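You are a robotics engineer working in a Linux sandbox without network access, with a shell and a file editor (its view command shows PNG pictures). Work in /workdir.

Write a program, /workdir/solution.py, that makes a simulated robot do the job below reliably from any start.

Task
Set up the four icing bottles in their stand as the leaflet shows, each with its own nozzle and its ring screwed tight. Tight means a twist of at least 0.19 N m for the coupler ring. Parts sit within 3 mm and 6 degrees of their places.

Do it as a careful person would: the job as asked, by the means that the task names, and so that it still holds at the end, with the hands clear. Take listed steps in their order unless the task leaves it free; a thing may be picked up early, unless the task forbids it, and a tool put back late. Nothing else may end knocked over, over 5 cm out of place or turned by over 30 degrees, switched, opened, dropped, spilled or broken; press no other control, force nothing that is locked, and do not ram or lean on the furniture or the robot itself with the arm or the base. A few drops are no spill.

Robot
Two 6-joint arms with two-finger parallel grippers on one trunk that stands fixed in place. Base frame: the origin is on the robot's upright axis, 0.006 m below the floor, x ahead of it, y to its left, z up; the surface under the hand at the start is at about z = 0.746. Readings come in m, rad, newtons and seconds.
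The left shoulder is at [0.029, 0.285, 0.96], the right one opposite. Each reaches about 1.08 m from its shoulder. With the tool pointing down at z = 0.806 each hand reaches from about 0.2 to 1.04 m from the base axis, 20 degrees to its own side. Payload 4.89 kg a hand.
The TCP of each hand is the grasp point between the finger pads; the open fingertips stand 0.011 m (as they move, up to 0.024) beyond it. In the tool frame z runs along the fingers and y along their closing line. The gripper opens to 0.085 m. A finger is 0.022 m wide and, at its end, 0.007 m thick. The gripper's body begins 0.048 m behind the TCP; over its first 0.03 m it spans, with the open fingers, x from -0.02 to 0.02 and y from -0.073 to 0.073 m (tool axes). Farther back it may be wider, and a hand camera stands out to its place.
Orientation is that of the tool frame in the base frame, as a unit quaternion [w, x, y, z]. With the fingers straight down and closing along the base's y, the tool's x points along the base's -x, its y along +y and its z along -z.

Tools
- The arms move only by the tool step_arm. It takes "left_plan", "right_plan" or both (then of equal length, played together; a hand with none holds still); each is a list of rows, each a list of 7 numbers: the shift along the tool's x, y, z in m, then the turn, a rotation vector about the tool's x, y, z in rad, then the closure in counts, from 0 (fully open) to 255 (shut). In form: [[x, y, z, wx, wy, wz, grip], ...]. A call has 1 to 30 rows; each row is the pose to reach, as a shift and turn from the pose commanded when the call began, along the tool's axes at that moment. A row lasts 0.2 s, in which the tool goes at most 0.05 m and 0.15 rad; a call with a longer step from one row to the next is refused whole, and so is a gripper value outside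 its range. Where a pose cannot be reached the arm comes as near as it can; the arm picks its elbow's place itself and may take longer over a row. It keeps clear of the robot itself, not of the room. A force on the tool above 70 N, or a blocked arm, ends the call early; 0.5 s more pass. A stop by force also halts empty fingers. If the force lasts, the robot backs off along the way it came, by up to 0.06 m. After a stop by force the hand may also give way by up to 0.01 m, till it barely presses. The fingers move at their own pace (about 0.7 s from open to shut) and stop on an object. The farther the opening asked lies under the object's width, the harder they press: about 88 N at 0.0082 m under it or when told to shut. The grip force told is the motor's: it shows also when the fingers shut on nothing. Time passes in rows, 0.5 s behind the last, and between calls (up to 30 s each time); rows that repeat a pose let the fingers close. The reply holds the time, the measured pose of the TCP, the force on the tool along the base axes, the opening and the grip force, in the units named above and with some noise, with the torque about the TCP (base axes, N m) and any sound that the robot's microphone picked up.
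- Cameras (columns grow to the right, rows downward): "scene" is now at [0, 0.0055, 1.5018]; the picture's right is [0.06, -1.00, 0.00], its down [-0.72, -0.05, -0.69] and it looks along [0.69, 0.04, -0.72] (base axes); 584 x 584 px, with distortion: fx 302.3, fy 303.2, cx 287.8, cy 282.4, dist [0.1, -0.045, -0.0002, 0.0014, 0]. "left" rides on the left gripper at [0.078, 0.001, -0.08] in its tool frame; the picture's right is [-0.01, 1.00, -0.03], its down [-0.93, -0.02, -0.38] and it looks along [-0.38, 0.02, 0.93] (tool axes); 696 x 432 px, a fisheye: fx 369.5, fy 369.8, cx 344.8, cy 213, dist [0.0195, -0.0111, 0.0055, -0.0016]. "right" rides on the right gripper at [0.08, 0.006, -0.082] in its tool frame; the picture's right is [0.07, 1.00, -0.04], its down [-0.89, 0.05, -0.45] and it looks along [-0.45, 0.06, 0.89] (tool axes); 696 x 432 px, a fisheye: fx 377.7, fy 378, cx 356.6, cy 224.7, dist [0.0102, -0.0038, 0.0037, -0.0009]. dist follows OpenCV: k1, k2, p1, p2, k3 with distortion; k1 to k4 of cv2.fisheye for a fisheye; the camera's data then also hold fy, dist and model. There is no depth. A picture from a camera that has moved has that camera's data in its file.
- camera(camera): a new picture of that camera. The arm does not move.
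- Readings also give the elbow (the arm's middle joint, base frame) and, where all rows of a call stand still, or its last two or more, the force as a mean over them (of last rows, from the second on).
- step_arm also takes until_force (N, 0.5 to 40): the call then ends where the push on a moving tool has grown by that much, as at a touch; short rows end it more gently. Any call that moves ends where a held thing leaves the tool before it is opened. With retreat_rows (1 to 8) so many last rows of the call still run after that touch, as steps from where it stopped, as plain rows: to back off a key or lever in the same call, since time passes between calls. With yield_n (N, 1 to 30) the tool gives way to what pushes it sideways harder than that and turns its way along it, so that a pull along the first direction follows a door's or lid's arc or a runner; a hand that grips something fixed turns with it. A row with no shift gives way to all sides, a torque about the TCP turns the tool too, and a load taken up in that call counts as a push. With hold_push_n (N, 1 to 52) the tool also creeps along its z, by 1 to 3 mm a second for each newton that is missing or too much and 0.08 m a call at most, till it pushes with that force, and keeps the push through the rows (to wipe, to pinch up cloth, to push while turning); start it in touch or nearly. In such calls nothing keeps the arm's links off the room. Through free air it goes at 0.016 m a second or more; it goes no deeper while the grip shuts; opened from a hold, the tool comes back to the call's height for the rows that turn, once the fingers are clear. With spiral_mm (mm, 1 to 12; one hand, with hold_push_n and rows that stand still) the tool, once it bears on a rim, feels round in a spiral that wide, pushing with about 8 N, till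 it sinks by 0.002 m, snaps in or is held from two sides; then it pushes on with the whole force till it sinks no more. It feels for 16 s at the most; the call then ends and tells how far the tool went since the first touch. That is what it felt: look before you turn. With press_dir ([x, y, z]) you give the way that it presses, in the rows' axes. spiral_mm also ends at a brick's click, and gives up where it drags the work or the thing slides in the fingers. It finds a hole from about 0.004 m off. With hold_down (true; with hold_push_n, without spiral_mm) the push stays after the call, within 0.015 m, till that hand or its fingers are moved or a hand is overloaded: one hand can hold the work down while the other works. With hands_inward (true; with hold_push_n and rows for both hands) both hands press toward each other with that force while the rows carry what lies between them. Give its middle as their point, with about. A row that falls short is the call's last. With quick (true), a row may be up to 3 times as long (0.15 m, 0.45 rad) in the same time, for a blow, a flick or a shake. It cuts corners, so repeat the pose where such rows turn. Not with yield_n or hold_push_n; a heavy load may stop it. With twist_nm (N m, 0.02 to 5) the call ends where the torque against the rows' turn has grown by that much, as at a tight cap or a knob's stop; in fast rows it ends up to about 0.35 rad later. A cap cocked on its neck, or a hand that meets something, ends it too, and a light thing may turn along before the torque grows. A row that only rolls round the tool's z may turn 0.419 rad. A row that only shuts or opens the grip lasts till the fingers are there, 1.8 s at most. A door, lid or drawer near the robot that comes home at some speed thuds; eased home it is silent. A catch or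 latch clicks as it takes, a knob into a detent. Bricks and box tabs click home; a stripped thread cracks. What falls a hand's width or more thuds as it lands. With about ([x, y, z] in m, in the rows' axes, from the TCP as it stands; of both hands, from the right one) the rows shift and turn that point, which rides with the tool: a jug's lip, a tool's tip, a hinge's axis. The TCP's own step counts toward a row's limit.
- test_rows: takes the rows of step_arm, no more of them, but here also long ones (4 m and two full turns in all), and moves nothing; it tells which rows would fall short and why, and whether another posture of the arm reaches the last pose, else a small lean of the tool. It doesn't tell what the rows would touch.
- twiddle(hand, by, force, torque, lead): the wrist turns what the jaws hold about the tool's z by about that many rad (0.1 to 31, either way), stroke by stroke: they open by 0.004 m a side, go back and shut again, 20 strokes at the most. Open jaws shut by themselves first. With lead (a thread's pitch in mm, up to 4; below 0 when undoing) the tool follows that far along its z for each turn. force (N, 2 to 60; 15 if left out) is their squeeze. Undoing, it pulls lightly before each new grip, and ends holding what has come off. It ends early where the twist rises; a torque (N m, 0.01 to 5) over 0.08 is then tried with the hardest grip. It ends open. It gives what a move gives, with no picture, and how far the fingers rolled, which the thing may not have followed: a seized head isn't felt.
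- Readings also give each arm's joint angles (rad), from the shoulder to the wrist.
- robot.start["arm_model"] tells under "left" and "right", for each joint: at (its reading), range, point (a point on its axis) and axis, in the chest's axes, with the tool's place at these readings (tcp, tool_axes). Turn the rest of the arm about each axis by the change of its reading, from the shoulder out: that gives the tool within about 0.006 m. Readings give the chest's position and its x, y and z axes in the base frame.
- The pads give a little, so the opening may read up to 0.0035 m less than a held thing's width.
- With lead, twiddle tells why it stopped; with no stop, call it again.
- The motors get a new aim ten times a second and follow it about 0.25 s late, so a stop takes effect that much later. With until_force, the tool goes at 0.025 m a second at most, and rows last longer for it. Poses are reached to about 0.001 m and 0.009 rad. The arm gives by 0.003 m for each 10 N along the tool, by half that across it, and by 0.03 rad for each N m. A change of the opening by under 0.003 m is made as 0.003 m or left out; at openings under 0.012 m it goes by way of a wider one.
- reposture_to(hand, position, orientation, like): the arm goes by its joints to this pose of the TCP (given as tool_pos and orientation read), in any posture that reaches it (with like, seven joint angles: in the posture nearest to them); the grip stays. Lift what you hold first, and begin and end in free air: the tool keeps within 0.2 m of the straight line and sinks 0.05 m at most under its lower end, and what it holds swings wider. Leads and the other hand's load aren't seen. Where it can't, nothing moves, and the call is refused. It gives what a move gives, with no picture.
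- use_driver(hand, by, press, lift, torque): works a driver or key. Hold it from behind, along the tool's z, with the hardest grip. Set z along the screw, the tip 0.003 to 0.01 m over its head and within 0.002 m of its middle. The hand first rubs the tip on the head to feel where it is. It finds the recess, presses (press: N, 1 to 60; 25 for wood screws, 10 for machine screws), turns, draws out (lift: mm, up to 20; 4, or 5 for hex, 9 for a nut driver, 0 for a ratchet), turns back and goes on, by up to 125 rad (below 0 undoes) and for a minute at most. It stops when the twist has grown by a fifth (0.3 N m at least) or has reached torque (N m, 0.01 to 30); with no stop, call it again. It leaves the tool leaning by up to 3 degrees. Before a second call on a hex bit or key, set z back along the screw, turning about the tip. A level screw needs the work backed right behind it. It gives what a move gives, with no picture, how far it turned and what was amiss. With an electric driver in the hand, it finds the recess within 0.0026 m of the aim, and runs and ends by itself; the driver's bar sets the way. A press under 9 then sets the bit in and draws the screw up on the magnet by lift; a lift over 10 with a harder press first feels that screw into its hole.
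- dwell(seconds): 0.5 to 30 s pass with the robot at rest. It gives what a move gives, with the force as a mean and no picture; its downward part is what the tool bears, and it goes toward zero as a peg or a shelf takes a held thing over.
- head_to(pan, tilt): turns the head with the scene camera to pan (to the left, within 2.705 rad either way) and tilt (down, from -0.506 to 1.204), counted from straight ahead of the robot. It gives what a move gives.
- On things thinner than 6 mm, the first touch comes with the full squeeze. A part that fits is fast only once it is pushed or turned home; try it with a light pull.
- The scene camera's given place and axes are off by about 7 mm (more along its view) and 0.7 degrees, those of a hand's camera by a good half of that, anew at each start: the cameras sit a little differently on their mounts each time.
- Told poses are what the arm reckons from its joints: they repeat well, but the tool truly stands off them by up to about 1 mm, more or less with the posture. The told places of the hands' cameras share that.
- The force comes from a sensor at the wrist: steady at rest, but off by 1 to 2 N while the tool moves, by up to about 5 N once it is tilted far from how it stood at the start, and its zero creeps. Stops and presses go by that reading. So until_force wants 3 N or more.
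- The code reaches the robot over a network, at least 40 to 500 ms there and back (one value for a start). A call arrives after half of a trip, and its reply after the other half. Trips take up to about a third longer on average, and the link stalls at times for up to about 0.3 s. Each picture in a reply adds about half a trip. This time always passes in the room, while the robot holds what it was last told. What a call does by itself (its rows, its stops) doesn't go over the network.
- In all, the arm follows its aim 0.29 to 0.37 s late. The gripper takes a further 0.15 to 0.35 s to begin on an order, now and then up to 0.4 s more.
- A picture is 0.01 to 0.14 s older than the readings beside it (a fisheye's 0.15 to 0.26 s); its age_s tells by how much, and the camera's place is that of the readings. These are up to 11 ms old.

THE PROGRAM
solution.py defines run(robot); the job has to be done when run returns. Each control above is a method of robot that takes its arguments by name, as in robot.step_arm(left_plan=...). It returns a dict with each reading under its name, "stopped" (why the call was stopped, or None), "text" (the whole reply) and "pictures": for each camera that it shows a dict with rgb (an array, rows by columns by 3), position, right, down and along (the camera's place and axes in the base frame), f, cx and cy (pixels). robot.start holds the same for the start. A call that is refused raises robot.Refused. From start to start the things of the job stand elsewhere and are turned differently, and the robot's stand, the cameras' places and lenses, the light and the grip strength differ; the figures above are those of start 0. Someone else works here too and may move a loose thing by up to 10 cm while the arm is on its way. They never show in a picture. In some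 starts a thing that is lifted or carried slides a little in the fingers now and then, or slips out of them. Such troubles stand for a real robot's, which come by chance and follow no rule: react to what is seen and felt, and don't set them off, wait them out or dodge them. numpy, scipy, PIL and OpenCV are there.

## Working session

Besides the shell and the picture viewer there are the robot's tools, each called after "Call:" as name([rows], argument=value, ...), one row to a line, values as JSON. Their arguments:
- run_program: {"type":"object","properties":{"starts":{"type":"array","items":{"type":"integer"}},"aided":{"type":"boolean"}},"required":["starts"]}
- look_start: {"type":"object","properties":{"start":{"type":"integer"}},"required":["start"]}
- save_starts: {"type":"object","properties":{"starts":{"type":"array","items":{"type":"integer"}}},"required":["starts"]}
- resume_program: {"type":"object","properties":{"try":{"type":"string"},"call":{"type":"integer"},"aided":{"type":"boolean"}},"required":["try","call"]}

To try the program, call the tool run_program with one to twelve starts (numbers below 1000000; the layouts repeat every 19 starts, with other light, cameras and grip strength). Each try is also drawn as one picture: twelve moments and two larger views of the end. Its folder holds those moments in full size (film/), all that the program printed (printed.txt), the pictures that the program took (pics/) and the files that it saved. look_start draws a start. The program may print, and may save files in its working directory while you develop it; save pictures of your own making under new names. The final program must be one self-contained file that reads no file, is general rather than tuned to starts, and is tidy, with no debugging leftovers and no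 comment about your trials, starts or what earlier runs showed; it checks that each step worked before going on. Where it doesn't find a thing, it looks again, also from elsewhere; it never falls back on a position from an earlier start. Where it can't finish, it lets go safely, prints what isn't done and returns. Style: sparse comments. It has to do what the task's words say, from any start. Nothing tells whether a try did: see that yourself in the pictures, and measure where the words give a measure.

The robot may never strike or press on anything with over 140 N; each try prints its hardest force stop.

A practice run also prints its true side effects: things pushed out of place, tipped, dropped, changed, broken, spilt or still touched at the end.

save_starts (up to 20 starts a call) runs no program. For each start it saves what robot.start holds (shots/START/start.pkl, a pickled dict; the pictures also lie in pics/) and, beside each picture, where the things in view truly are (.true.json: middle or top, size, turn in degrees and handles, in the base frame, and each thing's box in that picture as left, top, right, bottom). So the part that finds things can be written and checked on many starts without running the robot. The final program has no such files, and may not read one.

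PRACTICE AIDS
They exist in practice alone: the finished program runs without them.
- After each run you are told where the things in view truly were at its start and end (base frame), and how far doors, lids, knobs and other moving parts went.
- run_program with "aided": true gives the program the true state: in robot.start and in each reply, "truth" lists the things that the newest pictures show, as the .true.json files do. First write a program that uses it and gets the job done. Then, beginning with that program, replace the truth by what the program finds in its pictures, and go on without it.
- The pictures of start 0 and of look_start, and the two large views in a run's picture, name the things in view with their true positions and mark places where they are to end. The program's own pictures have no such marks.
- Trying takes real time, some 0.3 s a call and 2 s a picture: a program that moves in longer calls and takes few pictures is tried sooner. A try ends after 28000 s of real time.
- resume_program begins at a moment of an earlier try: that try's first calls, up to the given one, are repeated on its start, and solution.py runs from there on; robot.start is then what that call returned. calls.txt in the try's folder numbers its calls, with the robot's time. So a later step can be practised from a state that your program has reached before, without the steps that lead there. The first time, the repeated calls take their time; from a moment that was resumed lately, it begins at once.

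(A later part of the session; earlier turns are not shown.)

```bash
cd /workdir && cat dev/p3_shapes.py dev/p4_find.py
```

```text
# The things of the job. The leaflet gives the order of the steps and each bottle's pocket and nozzle.

COLOURS = ("blue", "green", "pink", "yellow")
NOZZLES = ("silver", "gold", "black", "red")
LABEL_RGB = vec([70, 125, 210], [100, 175, 95], [240, 140, 195], [240, 225, 100])
TINTS = dict(blue=(0.32, 0.49, 0.66), green=(0.37, 0.54, 0.32), pink=(0.74, 0.42, 0.54), yellow=(0.76, 0.66, 0.27),
             silver=(0.44, 0.46, 0.48), gold=(0.5, 0.43, 0.19), black=(0.12, 0.125, 0.145), red=(0.6, 0.19, 0.19),
             white=(0.53, 0.54, 0.56))
TABLE_GUESS, TABLE_WIDTH = 0.742, 1.2
STAND_HEIGHT, POCKET_FLOOR, POCKET_HALF, POCKET_Y = 0.04, 0.012, 0.02175, 0.013
POCKET_PITCH = 0.07
POCKET_X = POCKET_PITCH * (np.arange(4) - 1.5)
PAN_FLOOR, PAN_RIM, PEG_TOP = 0.004, 0.014, 0.023
PAN_HALF, MAT_HALF, MAT_AT = vec(0.115, 0.16), vec(0.08, 0.12), vec(-0.02, -0.025)
PEGS = vec(*itertools.product((-0.06, 0.02), (0.06, 0, -0.06, -0.115)))
BOTTLE_HALF, BOTTLE_CORNER, BOTTLE_DIAGONAL = 0.021, 0.0095, 0.0515
BODY_TOP, NECK_TOP, BOTTLE_TOP = 0.078, 0.11, 0.12
RING_START, RING_HOME, THREAD_PITCH = 0.107, 0.098, 3.0
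TWIST = 0.28  # N m, a safe margin over the 0.19 that counts as tight
TEMPLATE_STEP = 6


def box_distance(points, centre, half):
    q = np.abs(points - centre) - half
    return norm(np.maximum(q, 0)) + np.minimum(q.max(-1), 0)


def prism_distance(sideways, z, low, high):
    upward = np.maximum(low - z, z - high)
    return np.hypot(np.maximum(sideways, 0), np.maximum(upward, 0)) + np.minimum(np.maximum(sideways, upward), 0)


class Lathe:
    """A solid of revolution, given as (height, radius) from its base up; marks are (height, radius, sign) circles."""

    def __init__(self, profile, marks=(), sign=0, count=40):
        self.z, self.r = np.array(profile, float).T / 1000
        self.marks = [(z / 1000, r / 1000, s) for z, r, s in marks]
        self.sign, self.count = sign, count
        self.height, self.radius = self.z[-1], self.r.max()

    def radius_at(self, z):
        return np.interp(z, self.z + 1e-7 * np.arange(len(self.z)), self.r, left=-1, right=-1)

    def hides(self, points, eye, margin=0.0):
        """Which points, in the solid's own axes, it covers from the eye."""
        along = unit(eye - points)[:, None] * np.linspace(0.001, 1.2 * self.height + self.radius, 24)[:, None]
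        q = points[:, None] + along
        return (np.hypot(q[..., 0], q[..., 1]) < self.radius_at(q[..., 2]) + margin).any(1)

    def distance(self, points):
        q = np.stack([np.hypot(points[:, 0], points[:, 1]), points[:, 2]], 1)
        corners = np.c_[np.r_[0, self.r, 0], np.r_[self.z[0], self.z, self.z[-1]]]
        sides, offsets = np.diff(corners, axis=0), q[:, None] - corners[:-1]
        along = np.clip((offsets * sides).sum(-1) / (sides ** 2).sum(-1), 0, 1)
        return norm(offsets - along[..., None] * sides).min(1) * np.where(q[:, 0] < self.radius_at(q[:, 1]), -1, 1)

    @cached_property
    def surface(self):
        return vec(*[r * level(a) + z * UP for z, r in zip(self.z, self.r) for a in np.radians(np.arange(0, 360, 30))])

    @cached_property
    def templates(self):
        """Outline points and normals as complex numbers, for each angle between the axis and the line of sight."""
        spots, normals = [], []
        for angle in np.radians(np.clip(np.arange(0, 181, TEMPLATE_STEP), 1, 179)):
            toward, up = vec(np.sin(angle), 0, np.cos(angle)), vec(-np.cos(angle), 0, np.sin(angle))
            points, tangents, _, used = self.outline(Pose(-self.height / 2 * UP, np.eye(3)), 0.3 * toward)
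            pick = np.flatnonzero(used)[np.linspace(0, used.sum() - 1, 32).round().astype(int)]
            flat = up + 1j * np.cross(up, toward)
            spots.append(points[pick] @ flat / (1 - points[pick] @ toward / 0.3))
            normals.append(1j * (tangents[pick] @ flat))
        return np.array(spots, np.complex64), np.array(normals)

    def outline(self, pose, eye):
        base, axis = pose.p, pose.axis
        toward = eye - base
        x = unit(toward - axis * (toward @ axis) + 1e-7 * frame_along(axis)[:, 0])
        frame = np.stack([x, np.cross(axis, x), axis], 1)
        e = toward @ frame
        z, r = np.r_[self.z[0], self.z, self.z[-1]], np.r_[0, self.r, 0]
        dz, dr = np.diff(z), np.diff(r)

        def facing(i, cos):
            return dz[i] * (e[0] * cos - r[i]) - dr[i] * (e[2] - z[i]) > 0

        def circle(height, radius):
            a = np.linspace(0, 2 * np.pi, self.count if radius > 0.0085 else self.count // 2, endpoint=False)
            return (np.stack([radius * np.cos(a), radius * np.sin(a), 0 * a + height], 1),
                    np.stack([-np.sin(a), np.cos(a), 0 * a], 1), np.cos(a))

        parts = []
        for i in range(1, len(z) - 1):
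            if dr[i - 1] * dz[i] - dz[i - 1] * dr[i] > 0.3 * np.hypot(dz[i], dr[i]) * np.hypot(dz[i - 1], dr[i - 1]):
                points, tangents, cos = circle(z[i], r[i])
                below, above = facing(i - 1, cos), facing(i, cos)
                parts.append((points, tangents * np.where(above, 1, -1)[:, None], self.sign, below != above))
            if dz[i] > 0.003 and i < len(z) - 2:
                cos = (r[i] + dr[i] / dz[i] * (e[2] - z[i])) / e[0]
                s = np.linspace(0, 1, 4 if dz[i] < 0.008 else 7 if dz[i] < 0.02 else 15)[:-1]
                s = s + 0.5 / len(s)
                for side in (1, -1):
                    c = np.clip(cos, -1, 1)
                    radial = vec(c, side * np.sqrt(1 - c * c), 0)
                    points = np.outer(r[i] + s * dr[i], radial) + np.outer(z[i] + s * dz[i], UP)
                    tangent = side * unit(dr[i] * radial + dz[i] * UP)
                    parts.append((points, np.tile(tangent, (len(s), 1)), self.sign, np.full(len(s), abs(cos) < 0.98)))
        for height, radius, sign in self.marks:
            points, tangents, _ = circle(height, radius)
            up = 1 if height > self.z[0] else -1
            parts.append((points, up * tangents, sign, np.full(len(points), up * (e[2] - height) > 0.2 * e[0])))
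        points, tangents, used = (np.concatenate([p[k] for p in parts]) for k in (0, 1, 3))
        signs = np.concatenate([np.full(len(p[0]), p[2]) for p in parts])
        used[used] = ~self.hides(points[used], e, -3e-4)
        return base + points @ frame.T, tangents @ frame.T, signs, used


class SquareBottle:
    """A body with rounded corners under a turned neck."""
    height, radius = BOTTLE_TOP, BOTTLE_HALF
    corners = rectangle(0, 0, BOTTLE_HALF - BOTTLE_CORNER, BOTTLE_HALF - BOTTLE_CORNER)
    surface = np.vstack([rectangle(0, 0, half, half) + z * UP
                         for z, half in [(z, BOTTLE_HALF) for z in np.linspace(0, BODY_TOP, 6)] + [(NECK_TOP, 0.01)]])

    @property
    def templates(self):
        return ANY_BOTTLE.templates

    def distance(self, points):
        sideways = box_distance(points[:, :2], 0, BOTTLE_HALF - BOTTLE_CORNER) - BOTTLE_CORNER
        return np.minimum(prism_distance(sideways, points[:, 2], 0, BODY_TOP + 0.006), NECK.distance(points))

    def hides(self, points, eye, margin=0.0):
        along = unit(eye - points)[:, None] * np.linspace(0.002, 0.2, 50)[:, None]
        return (self.distance((points[:, None] + along).reshape(-1, 3)).reshape(len(points), -1) < margin).any(1)

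    def outline(self, pose, eye):
        e, parts = pose.local(eye), []
        for z, side in ((0.002, -1), (BODY_TOP, 1)):
            points, tangents = polygon_outline(rectangle(0, 0, BOTTLE_HALF, BOTTLE_HALF) + z * UP, 0.004, 0.0085)
            outward = np.cross(tangents, UP)
            wall, end = (((e - points) * n).sum(1) > 0 for n in (outward, outward + side * 0.8 * UP))
            parts.append((points, tangents * np.where(end, side, -side)[:, None], wall != end))
        toward = e - self.corners
        for side in (1, -1):
            grazing = heading(toward.T) + side * np.arccos(np.minimum(BOTTLE_CORNER / norm(toward[:, :2]), 1))
            k = (side * wrap(grazing - heading(e))).argmin()
            points = self.corners[k] + BOTTLE_CORNER * level(grazing[k]) + np.outer(np.linspace(0.008, 0.072, 14), UP)
            parts.append((points, np.tile(side * UP, (14, 1)), np.full(14, np.abs(e[:2]).max() > 0.03)))
        points, tangents, used = (np.concatenate([part[k] for part in parts]) for k in range(3))
        body = pose.place(points), tangents @ pose.R.T, np.zeros(len(points)), used & ~NECK.hides(points, e, 0.001)
        return tuple(np.concatenate(pair) for pair in zip(body, NECK.outline(pose, eye)))


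NECK = Lathe([(90, 16.5), (95, 16.5), (95, 13.3), (110, 13.3), (110, 9.6), (116, 9.3), (120, 7.2)], [(120, 5.4, 0)])
BOTTLE = SquareBottle()
ANY_BOTTLE = Lathe([(2, 23), (78, 23), (90, 16.5), (95, 16.5), (95, 13.3), (110, 13.3), (120, 7.2)], [(120, 5.4, 0)])
RING = Lathe([(0, 18), (15, 18), (16, 17.2)], [(16, 11.8, -1), (0, 14, -1)])
CONES = {name: Lathe([(0, 13.1), (1.5, 13.1), (1.5, 11.6), (12, 10.95), (height, tip)], [(0, 10.2, -1)])
         for name, height, tip in zip(NOZZLES, (42, 39.6, 43.6, 36), (1.7, 5.3, 4.4, 6.1))}
ANY_CONE = Lathe([(0, 13.1), (1.5, 13.1), (1.5, 11.6), (12, 10.95), (40, 4)])


def flat_outline(pose, polygons):
    """Outline of polygons, given as (corners, spacing, inset, sign), that lie in a pose's plane."""
    parts = [polygon_outline(*polygon[:3]) for polygon in polygons]
    points, tangents = (np.vstack([part[k] for part in parts]) for k in (0, 1))
    signs = np.concatenate([np.full(len(part[0]), polygon[3]) for part, polygon in zip(parts, polygons)])
    return pose.place(points), tangents @ pose.R.T, signs, np.ones(len(points), bool)


def stand_outline(pose):
    return flat_outline(pose, [(rectangle(0, 0, 0.1502, 0.0502), 0.008, 0.005, 1)]
                        + [(rectangle(x, POCKET_Y, POCKET_HALF, POCKET_HALF)[::-1], 0.006, 0.004, 1) for x in POCKET_X])


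def mat_outline(pose):
    return flat_outline(pose, [(rectangle(*MAT_AT, *MAT_HALF), 0.006, 0.004, 0)])


# Finding the large things in a picture

GRID = 0.004


def match_pattern(views, images, z, area, half, paint, yaws, noise):
    """Where the level pattern paint(x, y) at height z correlates best with the views' images, and how well."""
    def cells(reach):
        return np.meshgrid(*(GRID * np.arange(-round(r / GRID), round(r / GRID) + 1) for r in reach), indexing="ij")

    pattern = cv2.GaussianBlur(paint(*cells(half)).astype(np.float32), (0, 0), 0.7)
    middle, reach = np.mean(area, 1), np.ptp(area, axis=1) / 2
    x, y = cells([norm(reach) + max(half)] * 2)
    top, seen = 0, 0
    for view, image in zip(views, images):
        pixels = view.project(np.stack([x + middle[0], y + middle[1], np.full_like(x, z)], -1))
        shown = view.shows(pixels)[..., None].astype(np.float32)
        top, seen = top + shown * np.atleast_3d(view.sample(pixels, image)), seen + shown
    if not np.any(seen):
        return -1, None
    top = np.where(seen > 0, top / np.maximum(seen, 1), np.median((top / np.maximum(seen, 1))[seen[..., 0] > 0], axis=0))
    grain = np.random.default_rng(0).normal(0, noise, top.shape).astype(np.float32)
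    inner = tuple(slice(n // 2, -(n // 2)) for n in pattern.shape[:2])
    spots, best = np.stack([x[inner], y[inner]], -1), (-1, None)
    for yaw in yaws:
        warp = cv2.getRotationMatrix2D(((len(x) - 1) / 2,) * 2, -np.degrees(yaw), 1)
        scores = cv2.matchTemplate(np.atleast_3d(cv2.warpAffine(top, warp, x.shape, borderMode=cv2.BORDER_REPLICATE))
                                   + grain, pattern, cv2.TM_CCOEFF_NORMED)
        places = spots @ yawed(yaw)[:2, :2].T
        scores[np.any(np.abs(places) > reach, -1)] = -1
        at = np.unravel_index(scores.argmax(), scores.shape)
        if scores[at] > best[0]:
            best = scores[at], Pose([*(middle + places[at]), z], yawed(yaw))
    return best


def within(x, y, centre, half):
    return (np.abs(x - centre[0]) < half[0]) & (np.abs(y - centre[1]) < half[1])


def around(pose, reach):
    return pose.p[:2, None] + vec(-reach, reach)


def spot_stand(views, table, area=((0.3, 0.95), (-0.4, 0.45))):
    def paint(x, y):
        out = np.where(within(x, y, (0, 0), (0.15, 0.05)), 225.0, 160.0)[..., None] * np.ones(3)
        for at, rgb in zip(POCKET_X, LABEL_RGB):
            out[within(x, y, (at, POCKET_Y), (POCKET_HALF, POCKET_HALF))] = 125
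            out[within(x, y, (at, -0.0335), (0.025, 0.008))] = rgb * 0.85
        return out

    score, pose = match_pattern(views, [view.image for view in views], table + STAND_HEIGHT, area, (0.175, 0.075),
                                paint, np.radians(np.arange(0, 360, 4)), 4)
    return pose if score > 0.35 else None


def spot_pan(views, table, area=((0.4, 1.0), (-0.6, 0.2))):
    def paint(x, y):
        return np.where(within(x, y, MAT_AT, MAT_HALF), 1.0, np.where(within(x, y, (0, 0), PAN_HALF), -0.6, 0.0))

    def blueness(view):
        image = np.log((view.image[..., 2] + 8) / (view.image[..., 0] + 8))
        ground = view.project(grid((0.4, 0.85), (-0.45, 0.45), 0.025) + table * UP)
        return np.clip(image - np.median(np.r_[view.sample(ground, image)[view.shows(ground)], 0]), -0.2, 0.3).astype(np.float32)

    score, pose = match_pattern(views, [blueness(view) for view in views], table + PAN_RIM, area, PAN_HALF + 0.02,
                                paint, np.radians(np.arange(0, 360, 4)), 0.03)
    return pose if score > 0.45 else None


def spot_leaflet(views, table):
    """The middle of the leaflet's lower edge; x points away from its face."""
    def paint(x, y):
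        return ((x > 0) & (np.abs(y) < 0.21 + 0.08 * x)) * 1.0

    score, pose = match_pattern(views, [np.log(view.image.min(-1) + 8) for view in views], table, [(0.7, 1.15), (-0.4, 0.4)],
                                (0.04, 0.26), paint, np.radians(np.arange(-24, 25, 2)), 0.06)
    return pose if score > 0.5 else None


def spot_wall(views, table):
    """The table's left edge, with y pointing into the lighter wall; beyond its right edge all is browner."""
    yaws, offsets = np.radians(np.arange(-20, 21)), np.arange(0.4, 0.98, 0.004)
    lines = [Pose([0.7, offset, table], yawed(yaw)) for yaw in yaws for offset in offsets]

    def evidence(across, weights):
        sides = [grid((-0.35, 0.3), (across + side,) * 2, 0.016) for side in (0.01, -0.01)]
        points, total, seen = np.array([[line.place(side) for line in lines] for side in sides]), 0, 0
        for view in views:
            pixels = view.project(points)
            shown = view.shows(pixels).all(0)
            total += shown * np.tanh(np.subtract(*view.sample(pixels, np.log(view.image + 8))) @ weights)
            seen += shown
        return (total / np.maximum(seen, 1)).mean(1).reshape(len(yaws), -1)

    left, right = evidence(0, (3, 3, 1)), evidence(-TABLE_WIDTH, (-6, 0, 6))
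    score = left + 0.2 * right + cv2.dilate(right, np.ones((5, 15)))
    return lines[score.argmax()] if score.max() > 0.5 else None
```

```bash
cd /workdir && cat dev/p5_parts.py dev/p6_arm.py
```

```text
# Finding and measuring the parts

def leanings(*rings):
    """Directions in rings round the upright, each given as (tilt in degrees, number)."""
    return vec(*[np.cos(np.radians(tilt)) * UP + np.sin(np.radians(tilt)) * level(2 * np.pi * k / n)
                 for tilt, n in rings for k in range(n)])


def posed(shape, middle, axis):
    return Pose(middle - axis * shape.height / 2, swing(UP, axis))


def middle_of(shape, pose):
    return pose.p + pose.axis * shape.height / 2


def turned_in_place(shape, pose, R):
    return Pose(middle_of(shape, pose), pose.R @ R).backed(shape.height / 2)


def best_fit(fits):
    return max(fits, key=lambda fit: np.mean(fit[1]))


def edge_scores(shape, views, middles, axes):
    """How well the views' edges bear out the shape, for each middle and each axis."""
    spots, normals = shape.templates
    bins = (np.angle(normals) * 8 / np.pi + 32.5).astype(np.float32)
    total, weight = np.zeros((len(middles), len(axes))), np.zeros(len(middles))
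    for view in views:
        centre = view.project(middles)
        seen = np.flatnonzero(view.shows(centre, 10) & (norm(view.eye - middles) < 0.55))
        toward = view.eye - middles[seen]
        worth = np.clip((0.6 - norm(toward)) / 0.3, 0, 1)
        toward, centre = unit(toward), centre[seen] @ (1, 1j)
        slopes = np.stack([view.project(middles[seen] + 1e-3 * d) @ (1, 1j) - centre for d in np.eye(3)], 1) * 1e3
        for k, axis in enumerate(axes):
            cos = np.clip(toward @ axis, -1, 1)
            row = np.round(np.degrees(np.arccos(cos)) / TEMPLATE_STEP).astype(int)
            scale = (slopes * unit(axis - cos[:, None] * toward)).sum(1).astype(np.complex64)
            pixels = centre.astype(np.complex64)[:, None] + scale[:, None] * spots[row] + (0.5 + 0.5j)
            u, v = (np.clip(c, 0, n - 1).astype(np.int32) for c, n in zip((pixels.real, pixels.imag), view.size))
            direction = (bins[row] + np.angle(scale)[:, None] * np.float32(8 / np.pi)).astype(np.int32) & 7
            total[seen, k] += worth * view.edges.take((v * int(view.size[0]) + u) * 8 + direction).mean(1)
        weight[seen] += worth
    return total / (weight[:, None] + 0.5)


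def fit_part(shape, views, guess, shift=0.004, tilt=0.15, reaches=(5, 4, 3, 2, 2), hidden=None):
    """The pose near the guess that lays the shape's outline on edges, and the share of it that lies on them."""
    views = [view for view in views if view.shows(view.project(guess.place(shape.surface))).mean() > 0.25]
    if not views:
        return guess, 0.0

    def pose_of(x):
        return turned_in_place(shape, guess, turn(x[3:])).shifted(x[:3])

    def outlines(x):
        pose = pose_of(x)
        found = [shape.outline(pose, view.eye) for view in views]
        if hidden:
            found = [(*o[:3], o[3] & ~hidden(o[0], view.eye)) for o, view in zip(found, views)]
        return list(zip(views, found))

    x, support = fit_edges(outlines, np.zeros(6), np.r_[np.ones(3) * shift, tilt, tilt, 0.2], reaches)
    return pose_of(x), support[:, 0].sum() / max(support[:, 1].sum(), 30)


def locate(shape, views, guess, reach=(0.004, 0.004, 0.004), lean=16, trust=0.03, **options):
    """Like fit_part, for a guess that may be further off."""
    middles = middle_of(shape, guess) + vec(*itertools.product(*(np.arange(-r, r + 1e-4, 0.002) for r in reach)))
    axes = leanings((0, 1), *[(tilt, tilt) for tilt in range(8, lean + 1, 8)]) @ guess.R.T
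    scores = edge_scores(shape, views, middles, axes)
    starts = [guess] + [Pose(middles[scores[:, k].argmax()] - axes[k] * shape.height / 2, swing(guess.axis, axes[k]) @ guess.R)
                        for k in np.argsort(-scores.max(0))[:3]]
    fits = [fit_part(shape, views, start, **options) for start in starts]
    return max(fits, key=lambda fit: fit[1] + trust * (fit is fits[0]))


def fit_stack(parts, views, hider):
    """The shift that lays these parts, as one, on edges, and the share of each one's outline that then lies on them."""
    outlines = []
    for part, view in itertools.product(parts, views):
        points, tangents, sign, used = part.shape.outline(part.pose, view.eye)
        outlines.append((view, points, tangents, sign, used & ~hider(part)(points, view.eye)))
    ways = frame_along(UP if len(views) > 1 else unit(parts[-1].middle - views[0].eye))[:, :2]
    fits = [fit_edges(lambda x: [(view, (points + ways @ x, *rest)) for view, points, *rest in outlines],
                      start @ ways, np.full(ways.shape[1], 0.003), (4, 3, 2, 2))
            for start in 0.002 * leanings((0, 1), (90, 4), (180, 1))]
    x, support = max(fits, key=lambda fit: fit[1][:, 0].sum())
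    found, shown = support.reshape(len(parts), -1, 2).sum(1).T
    return ways @ x, found / np.maximum(shown, 12)


def held_pose(part, view, expected):
    """Where a part is in the fingers. One picture tells depth badly, so a slide is taken to be mostly downward."""
    steady, tipped = (locate(part.shape, [view], expected, vec(0.006, 0.006, 0.01), lean, 0.08, shift=0.001, tilt=tilt)
                      for lean, tilt in ((0, 0.001), (16, 0.1)))
    pose, support = tipped if tipped[1] > steady[1] + 0.08 else steady
    if support < 0.45:
        return expected
    pivot = expected.place(part.waist * UP)
    across = unit(np.cross(view.tool.R[:, 1], pivot - view.eye))
    seen = (pose.place(part.waist * UP) - pivot) @ across
    way = across + 5 * across[2] * UP
    tip = rotvec(swing(expected.axis, pose.axis))
    log("in hand", seen * 1e3, np.degrees(tip @ view.tool.R), support)
    return Pose(pivot + (abs(seen) > 0.0012) * seen * way / (way @ across),
                turn(tip * (norm(tip) > 0.04)) @ expected.R).backed(part.waist)


def colour_of(views, shape, pose, hidden=None):
    """A part's colour against the white of the stand, or None if it is hidden."""
    points = pose.place(np.outer(np.linspace(0.15, 0.65, 6) * shape.height, UP))
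    samples = []
    for view in views:
        across = 0.4 * shape.radius * frame_along(unit(view.eye - pose.p))[:, :2].T
        spots = (points[:, None] + np.vstack([across, -across])).reshape(-1, 3)
        pixels = view.project(spots[~hidden(spots, view.eye)] if hidden else spots)
        samples.append(view.sample(pixels)[view.shows(pixels)] / view.white)
    samples = np.vstack(samples)
    return np.median(samples, 0) if len(samples) else None


def tint_mismatch(seen, expected):
    seen, expected = seen + 0.01, vec(*expected) + 0.01
    hue = norm(seen / seen.sum(-1, keepdims=True) - expected / expected.sum())
    return np.hypot(hue / 0.045, np.log(seen.sum(-1) / expected.sum()) / 0.3)


class Part:
    """A bottle, nozzle or ring. Its pose has the middle of its base as origin; unless `known`, that is only a guess.

    The hand looks at it from `hover` short of the grasp and brings it to `clearing` over its seat. It may first touch
    at `entry`; if it bears higher than `snag`, the hand feels round by `feel` mm.
    """
    lookalikes, clarity, shortfall = [(0, 0, 0)], 0.53, 0.003

    def __init__(self, tint, shape):
        self.tint, self.shape = tint, shape
        self.pose = self.last_seen = None
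        self.known = self.seated = False

    def __str__(self):
        return f"the {self.tint} {type(self).__name__.lower()}"

    @property
    def middle(self):
        return middle_of(self.shape, self.pose)

    @property
    def done(self):
        return self.seated

    def distance(self, points):
        return self.shape.distance(self.pose.local(points))

    def hides(self, points, eye):
        return self.shape.hides(self.pose.local(points), self.pose.local(eye), 0.0005)

    def shows_colour(self, views, hidden):
        seen = colour_of(views, self.shape, self.pose, hidden)
        return seen is None or tint_mismatch(seen, TINTS[self.tint]) < 4.5

    def rest_at(self, pose):
        if pose.tilt < 0.06:
            pose = Pose(middle_of(self.shape, pose) - self.shape.height / 2 * UP, swing(pose.axis, UP) @ pose.R)
        self.pose, self.known = pose, True

    def lose(self):
        self.last_seen, self.known, self.seated = self.middle, False, False


class Bottle(Part):
    rough, resting, lookalikes = ANY_BOTTLE, leanings((0, 1), (90, 60)), np.outer((0, 0.52, 1.05), UP)
    width, waist, lying, clarity, shortfall = 0.042, 0.072, 90, 0.6, 0.006
    hover, clearing, entry, snag, feel = 0.075, 0.046, 0.028, 0.015, 4


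class Nozzle(Part):
    rough, resting = ANY_CONE, leanings((0, 1), (86, 30), (103, 30))
    width, waist, lying = 0.0225, 0.01, 102
    hover, clearing, entry, snag, feel = 0.05, 0.042, 0.01, 0.003, 4


class Ring(Part):
    rough, resting, lookalikes = RING, leanings((0, 1), (25, 8), (90, 20), (180, 1)), [(0, 0, 0), (np.pi, 0, 0)]
    width, waist, lying = 0.036, 0.01, 90
    hover, clearing, entry, snag, feel = 0.05, 0.062, 0.045, 0.003, 2
    tight = False

    @property
    def done(self):
        return self.seated and self.tight


def resting_guesses(kind, views, ground, count):
    """The likeliest poses for parts of this kind that rest on these points."""
    shape, axes = kind.rough, kind.resting
    rest = -((shape.surface - shape.height / 2 * UP) @ np.array([swing(UP, a)[2] for a in axes]).T).min(0).round(3)
    scores = np.empty((len(ground), len(axes)))
    for height in np.unique(rest):
        scores[:, rest == height] = edge_scores(shape, views, ground + height * UP, axes[rest == height])
    best, found = scores.max(1), []
    while len(found) < count and best.max() > 0.4:
        i = best.argmax()
        k = scores[i].argmax()
        found.append(posed(shape, ground[i] + rest[k] * UP, axes[k]))
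        best[norm(ground[:, :2] - ground[i, :2]) < shape.radius] = 0
    return found


def propped_guesses(part, views, space):
    """The likeliest poses for a part that may lie any way round, with its middle at one of these points."""
    shape, step = part.rough, 9 if isinstance(part, Bottle) else 18
    axes = leanings(*[(tilt, max(1, round(360 / step * np.sin(np.radians(tilt))))) for tilt in range(0, 181, step)])
    votes = np.zeros(len(space))
    for view in views:
        pixels = view.project(space)
        votes += view.shows(pixels) / (9 + tint_mismatch(view.sample(pixels) / view.white, TINTS[part.tint]) ** 2)
    middles = space[np.argsort(-votes)[:8_000_000 // len(axes)]]
    scores, found = edge_scores(shape, views, middles, axes), []
    while len(found) < 16 and scores.max(initial=0) > 0.3:
        i, k = np.unravel_index(scores.argmax(), scores.shape)
        found.append(posed(shape, middles[i], axes[k]))
        near = norm(middles - middles[i]) < 0.6 * shape.radius
        scores[near] *= 0.93 * (axes @ axes[k] < 0.85)
    return found


def recognise(parts, views, guesses, others, hidden=None):
    """Finds loose parts of one kind near the guesses and clear of the others; returns those it found."""
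    kind, claims = type(parts[0]), []
    for guess in guesses:
        tint, fits = colour_of(views, kind.rough, guess, hidden), {}
        if tint is None or any(other.distance(middle_of(kind.rough, guess)[None])[0] < 0.004 for other in others):
            continue
        for part in parts:
            mismatch = tint_mismatch(tint, TINTS[part.tint])
            if mismatch > 3.3:
                continue
            if part.shape not in fits:
                starts = [turned_in_place(kind.rough, guess, turn(by)) for by in kind.lookalikes]
                fits[part.shape] = best_fit(locate(part.shape, views, start, hidden=hidden) for start in starts)
            pose, support = fits[part.shape]
            moved = 0.03 if part.pose is None else min(norm(pose.p - part.pose.p), 0.04)
            if support > kind.clarity + 0.05 * (hidden is not None):
                claims.append((support - 0.01 * mismatch ** 2 - moved, part, pose))
    found = []
    for _, part, pose in sorted(claims, key=lambda claim: -claim[0]):
        middle = middle_of(part.shape, pose)[None]
        if part not in found and all(other.distance(middle)[0] > 0.006 for other in found + others):
            part.rest_at(pose)
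            found.append(part)
    return found


# The arms

UPPER_ARM, FOREARM, WRIST_SIDE, WRIST_LINK, HAND_LENGTH = 0.425, 0.392, 0.134, 0.1, 0.242
ARM_RADII = (0.05, 0.055, 0.055, 0.06, 0.07) + (0.07, 0.065, 0.06, 0.06, 0.06, 0.06, 0.07, 0.08) + (0.08,) * 6
ROLL_LIMIT, BEND_LIMIT = 2.95, 4.65
TRUNK = vec(0, 0, 0.4), vec(0.165, 0.5, 0.425)
OPEN, SQUEEZE = 0.085, 0.0045


class Stuck(Exception):
    """A step cannot be done."""


class Missing(Stuck):
    """A part cannot be found."""


def fingertip(opening):
    """How far the fingertips stand beyond the TCP."""
    return np.sqrt(0.0575 ** 2 - (opening / 2 - 0.0057) ** 2) - 0.033


def counts(opening):
    return float(np.interp(opening, (0, 0.0083, 0.0182, 0.0323, 0.0452, 0.0584, 0.0723, 0.085),
                           (255, 230, 200, 160, 120, 80, 40, 0)))


def finger_parts(opening):
    """Pad and linkage of the finger on +y, as balls (x, y, z, radius) in the tool's axes."""
    y, z = opening * 500, fingertip(opening) * 1000
    rim = [(0, 0), (3.5, 0), (7, 0), (7, 3), (10, 6)] + [(13.5, d) for d in (6, 10, 14, 19, 25, 31)] \
        + [(0, d) for d in (4, 9, 15, 22, 30, 37)]
    pad = [(x, y + out, z - back, 0) for x in np.linspace(-11, 11, 7) for out, back in rim]
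    links = [(x, *at, 7) for x in (-12.5, 0, 12.5) for at in np.linspace((y + 7.5, z - 44.5), (13, -77), 6)]
    links += [(x, y + 17, z - 49, 7) for x in (-7, 7)]
    links += [(x, *at, 8) for x in (-10, 10) for at in np.linspace((y + 25, z - 53), (62, -72 - y / 3), 5)]
    return vec(*pad) / 1000, vec(*links) / 1000


PALM = vec(*[(x, y, -58, 10) for x in (-8, 8) for y in (-12, 0, 12)], (0, 25, -80, 19), (0, -25, -80, 19),
           (0, 0, -118, 38), (0, 0, -150, 38), (0, 0, -190, 42), (0, 0, -242, 45), (0, 0, -270, 45), (52, 0, -115, 12),
           *[(-45, y, z, 15) for y in (-7, 7) for z in (-94, -113)]) / 1000


class Posture:
    """How an arm stands for a pose of its tool."""

    def __init__(self, arm, tool):
        centre = tool.p - HAND_LENGTH * tool.axis - arm.base
        self.bearing = heading(centre) + arm.sign * np.arcsin(min(1, WRIST_SIDE / norm(centre[:2])))
        M = yawed(-self.bearing) @ tool.R @ DOWN
        self.pitch, self.lean = np.arctan2(M[0, 2], M[2, 2]), -np.arcsin(np.clip(M[1, 2], -1, 1))
        self.roll = np.arctan2(M[1, 0], M[1, 1])
        out, side = level(self.bearing), arm.sign * level(self.bearing + np.pi / 2)
        link = np.cos(self.pitch) * out - np.sin(self.pitch) * UP
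        wrist = centre - WRIST_LINK * link + WRIST_SIDE * side
        self.span = np.hypot(wrist @ out, wrist[2])
        lift = np.arctan2(wrist[2], wrist @ out) + np.arccos(np.clip(
            (UPPER_ARM ** 2 + self.span ** 2 - FOREARM ** 2) / (2 * UPPER_ARM * self.span), -1, 1))
        elbow = UPPER_ARM * (np.cos(lift) * out + np.sin(lift) * UP)
        self.forearm = arm.base + np.linspace(wrist, elbow, 8)
        joints = [centre - k * link for k in (0.04, 0.08, 0.11)] + [wrist - 0.065 * side, wrist - 0.02 * side]
        upper_arm = arm.base - WRIST_SIDE * side + np.linspace(elbow, 0, 6)
        self.balls = np.c_[np.vstack([arm.base + np.array(joints), self.forearm, upper_arm]), ARM_RADII]
        bend = np.pi - np.arctan2((wrist - elbow) @ out, (elbow - wrist)[2]) - self.pitch
        self.excess = vec(*(max(low - value, value - high, 0) for low, value, high in (
            (0.24, self.span, UPPER_ARM + FOREARM - 0.008), (-ROLL_LIMIT, self.roll, ROLL_LIMIT), (-1, bend, BEND_LIMIT),
            (-1.2, arm.sign * self.lean, 0.97), (-1.75, self.pitch, 1.3), (0.2, centre @ out, np.inf))))

    @property
    def angles(self):
        return vec(self.bearing, self.pitch, self.lean, self.roll)

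    @property
    def strain(self):
        return (max(0, self.span - 0.78) / 0.03) ** 2 + (max(0, abs(self.lean) - 0.8) / 0.4) ** 2 \
            + (max(0, abs(self.roll) - 1.6) / 1.5) ** 2


def from_angles(bearing, pitch, lean, roll):
    return yawed(bearing) @ turn([0, pitch, 0]) @ turn([lean, 0, 0]) @ yawed(roll) @ DOWN


def eased(length, step):
    """Fractions of a move, row by row, with a soft start and end."""
    n = int(np.ceil(length / step))
    speeds = np.r_[0.35, 0.7, np.ones(n - 2), 0.7, 0.35] if n > 2 else np.r_[0.5, np.ones(max(n - 1, 0)), 0.5]
    return np.cumsum(speeds) / speeds.sum()


class Link:
    """The robot and its latest readings."""

    def __init__(self, robot):
        self.robot, self.state = robot, dict(robot.start)

    def call(self, name, **arguments):
        try:
            reply = getattr(self.robot, name)(**arguments)
        except self.robot.Refused as refusal:
            raise Stuck(f"{name} was refused: {refusal}") from refusal
        self.state.update(reply)
        log_text(reply)
        return reply


class Arm:
    def __init__(self, link, side):
        self.link, self.side, self.sign = link, side, 1 if side == "left" else -1
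        self.base = vec(*link.state["arm_model"][side]["point"][0]) + link.state["chest position"]
        self.mount, self.white = np.zeros(6), 200.0
        view = View(link.state["pictures"][side], self.mount)
        self.told_camera = self.tool.inverse() @ Pose(view.eye, view.axes)
        self.asked = OPEN
        self.load = self.held = None

    def reading(self, name):
        return np.array(self.link.state[f"{self.side}_{name}"], float)

    @property
    def tool(self):
        return Pose(self.reading("tool_pos"), Rotation.from_quat(np.roll(self.reading("orientation"), -1)).as_matrix())

    @property
    def opening(self):
        return float(np.clip(self.reading("grip_width"), 0, OPEN))

    @property
    def gripping(self):
        return self.opening > self.asked + 0.0012 and self.reading("finger_force") > 5

    @property
    def camera(self):
        return self.told_camera @ Pose(self.mount[:3], turn(self.mount[3:]))

    def hand_balls(self, opening):
        finger = np.vstack(finger_parts(opening))
        return np.vstack([finger, finger * (1, -1, 1, 1), PALM, [*self.camera.backed(0.014).p, 0.023]])

    def bulk(self, tool):
        """The whole arm as a few large balls."""
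        hand = self.hand_balls(OPEN)
        hand = np.vstack([hand[hand[:, 3] > 0.011], [(0, y, -0.025, 0.045) for y in (-0.04, 0.04)]])
        return np.vstack([Posture(self, tool).balls, np.c_[tool.place(hand[:, :3]), hand[:, 3]]])

    def picture(self):
        """A picture of the hand's camera, with what the fingers hide marked."""
        view = View(self.link.call("camera", camera=self.side)["pictures"][self.side], self.mount, self.white)
        view.tool = Pose(view.told_eye, view.told_axes) @ self.told_camera.inverse()
        for balls, mirror in itertools.product(finger_parts(self.opening), (1, -1)):
            points = np.vstack([balls[:, :3] + balls[:, 3:] * d for d in np.vstack([np.eye(3), -np.eye(3)])])
            view.block(view.tool.place(points * (1, mirror, 1)), 5 if self.mount.any() else 22)
        return view

    def check_load(self):
        if self.load and not self.gripping:
            part, self.load = self.load, None
            part.last_seen, part.pose, part.known = self.tool.p, None, False
            self.line(self.tool.shifted(0.06 * UP))
            raise Stuck(f"{part} slipped out of the fingers")

    def follow(self, poses, **options):
        """Takes the tool through these poses, a row each; returns why it stopped, if it did."""
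        while poses:
            start, rows = self.tool, []
            for pose in poses[:30]:
                step = start.inverse() @ pose
                if norm(rotvec(step.R)) > 2.8:
                    break
                rows.append([*map(float, step.p), *map(float, rotvec(step.R)), counts(self.asked)])
            last, poses = poses[len(rows) - 1], poses[len(rows):]
            stopped = self.link.call("step_arm", **{f"{self.side}_plan": rows}, **options)["stopped"]
            self.check_load()
            if stopped:
                return stopped
            if norm(last.p - self.tool.p) > 0.008 or norm(rotvec(last.R.T @ self.tool.R)) > 0.06:
                return "it fell short"
        return None

    def line(self, goal, step=0.03, rest=1, **options):
        """A straight move, for short ways and small turns."""
        start = self.tool
        spin = rotvec(start.R.T @ goal.R)
        parts = eased(max(norm(goal.p - start.p), norm(spin) * step / 0.08), step)
        return self.follow([Pose(start.p + s * (goal.p - start.p), start.R @ turn(s * spin)) for s in parts]
                           + [goal] * rest, **options)

    def roll_to(self, goal):
        """Rolls the tool to the goal's orientation, the way round that the wrist allows."""
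        start = self.tool
        by = Posture(self, start).roll - Posture(self, goal).roll
        return self.follow([start.spun(s * by) for s in eased(abs(by), 0.13)]) or self.line(goal)

    def settle(self, goal, **options):
        if norm(goal.p - self.tool.p) > 0.0003 or norm(rotvec(self.tool.R.T @ goal.R)) > 0.004:
            return self.line(goal, **options)
        return None

    def feel_in(self):
        """Presses the load down and feels round till it sinks."""
        rows = [[0, 0, 0, 0, 0, 0, counts(self.asked)]] * 3
        self.link.call("step_arm", **{f"{self.side}_plan": rows}, hold_push_n=6, spiral_mm=self.load.feel,
                       press_dir=[float(c) for c in -self.tool.R[2]])
        log("feel", self.link.state["stopped"], self.tool.p, self.link.state["text"].split("head pan")[-1])
        self.check_load()

    def grip(self, opening):
        self.asked = opening
        self.link.call("step_arm", **{f"{self.side}_plan": [[0, 0, 0, 0, 0, 0, counts(opening)]] * 2})
```

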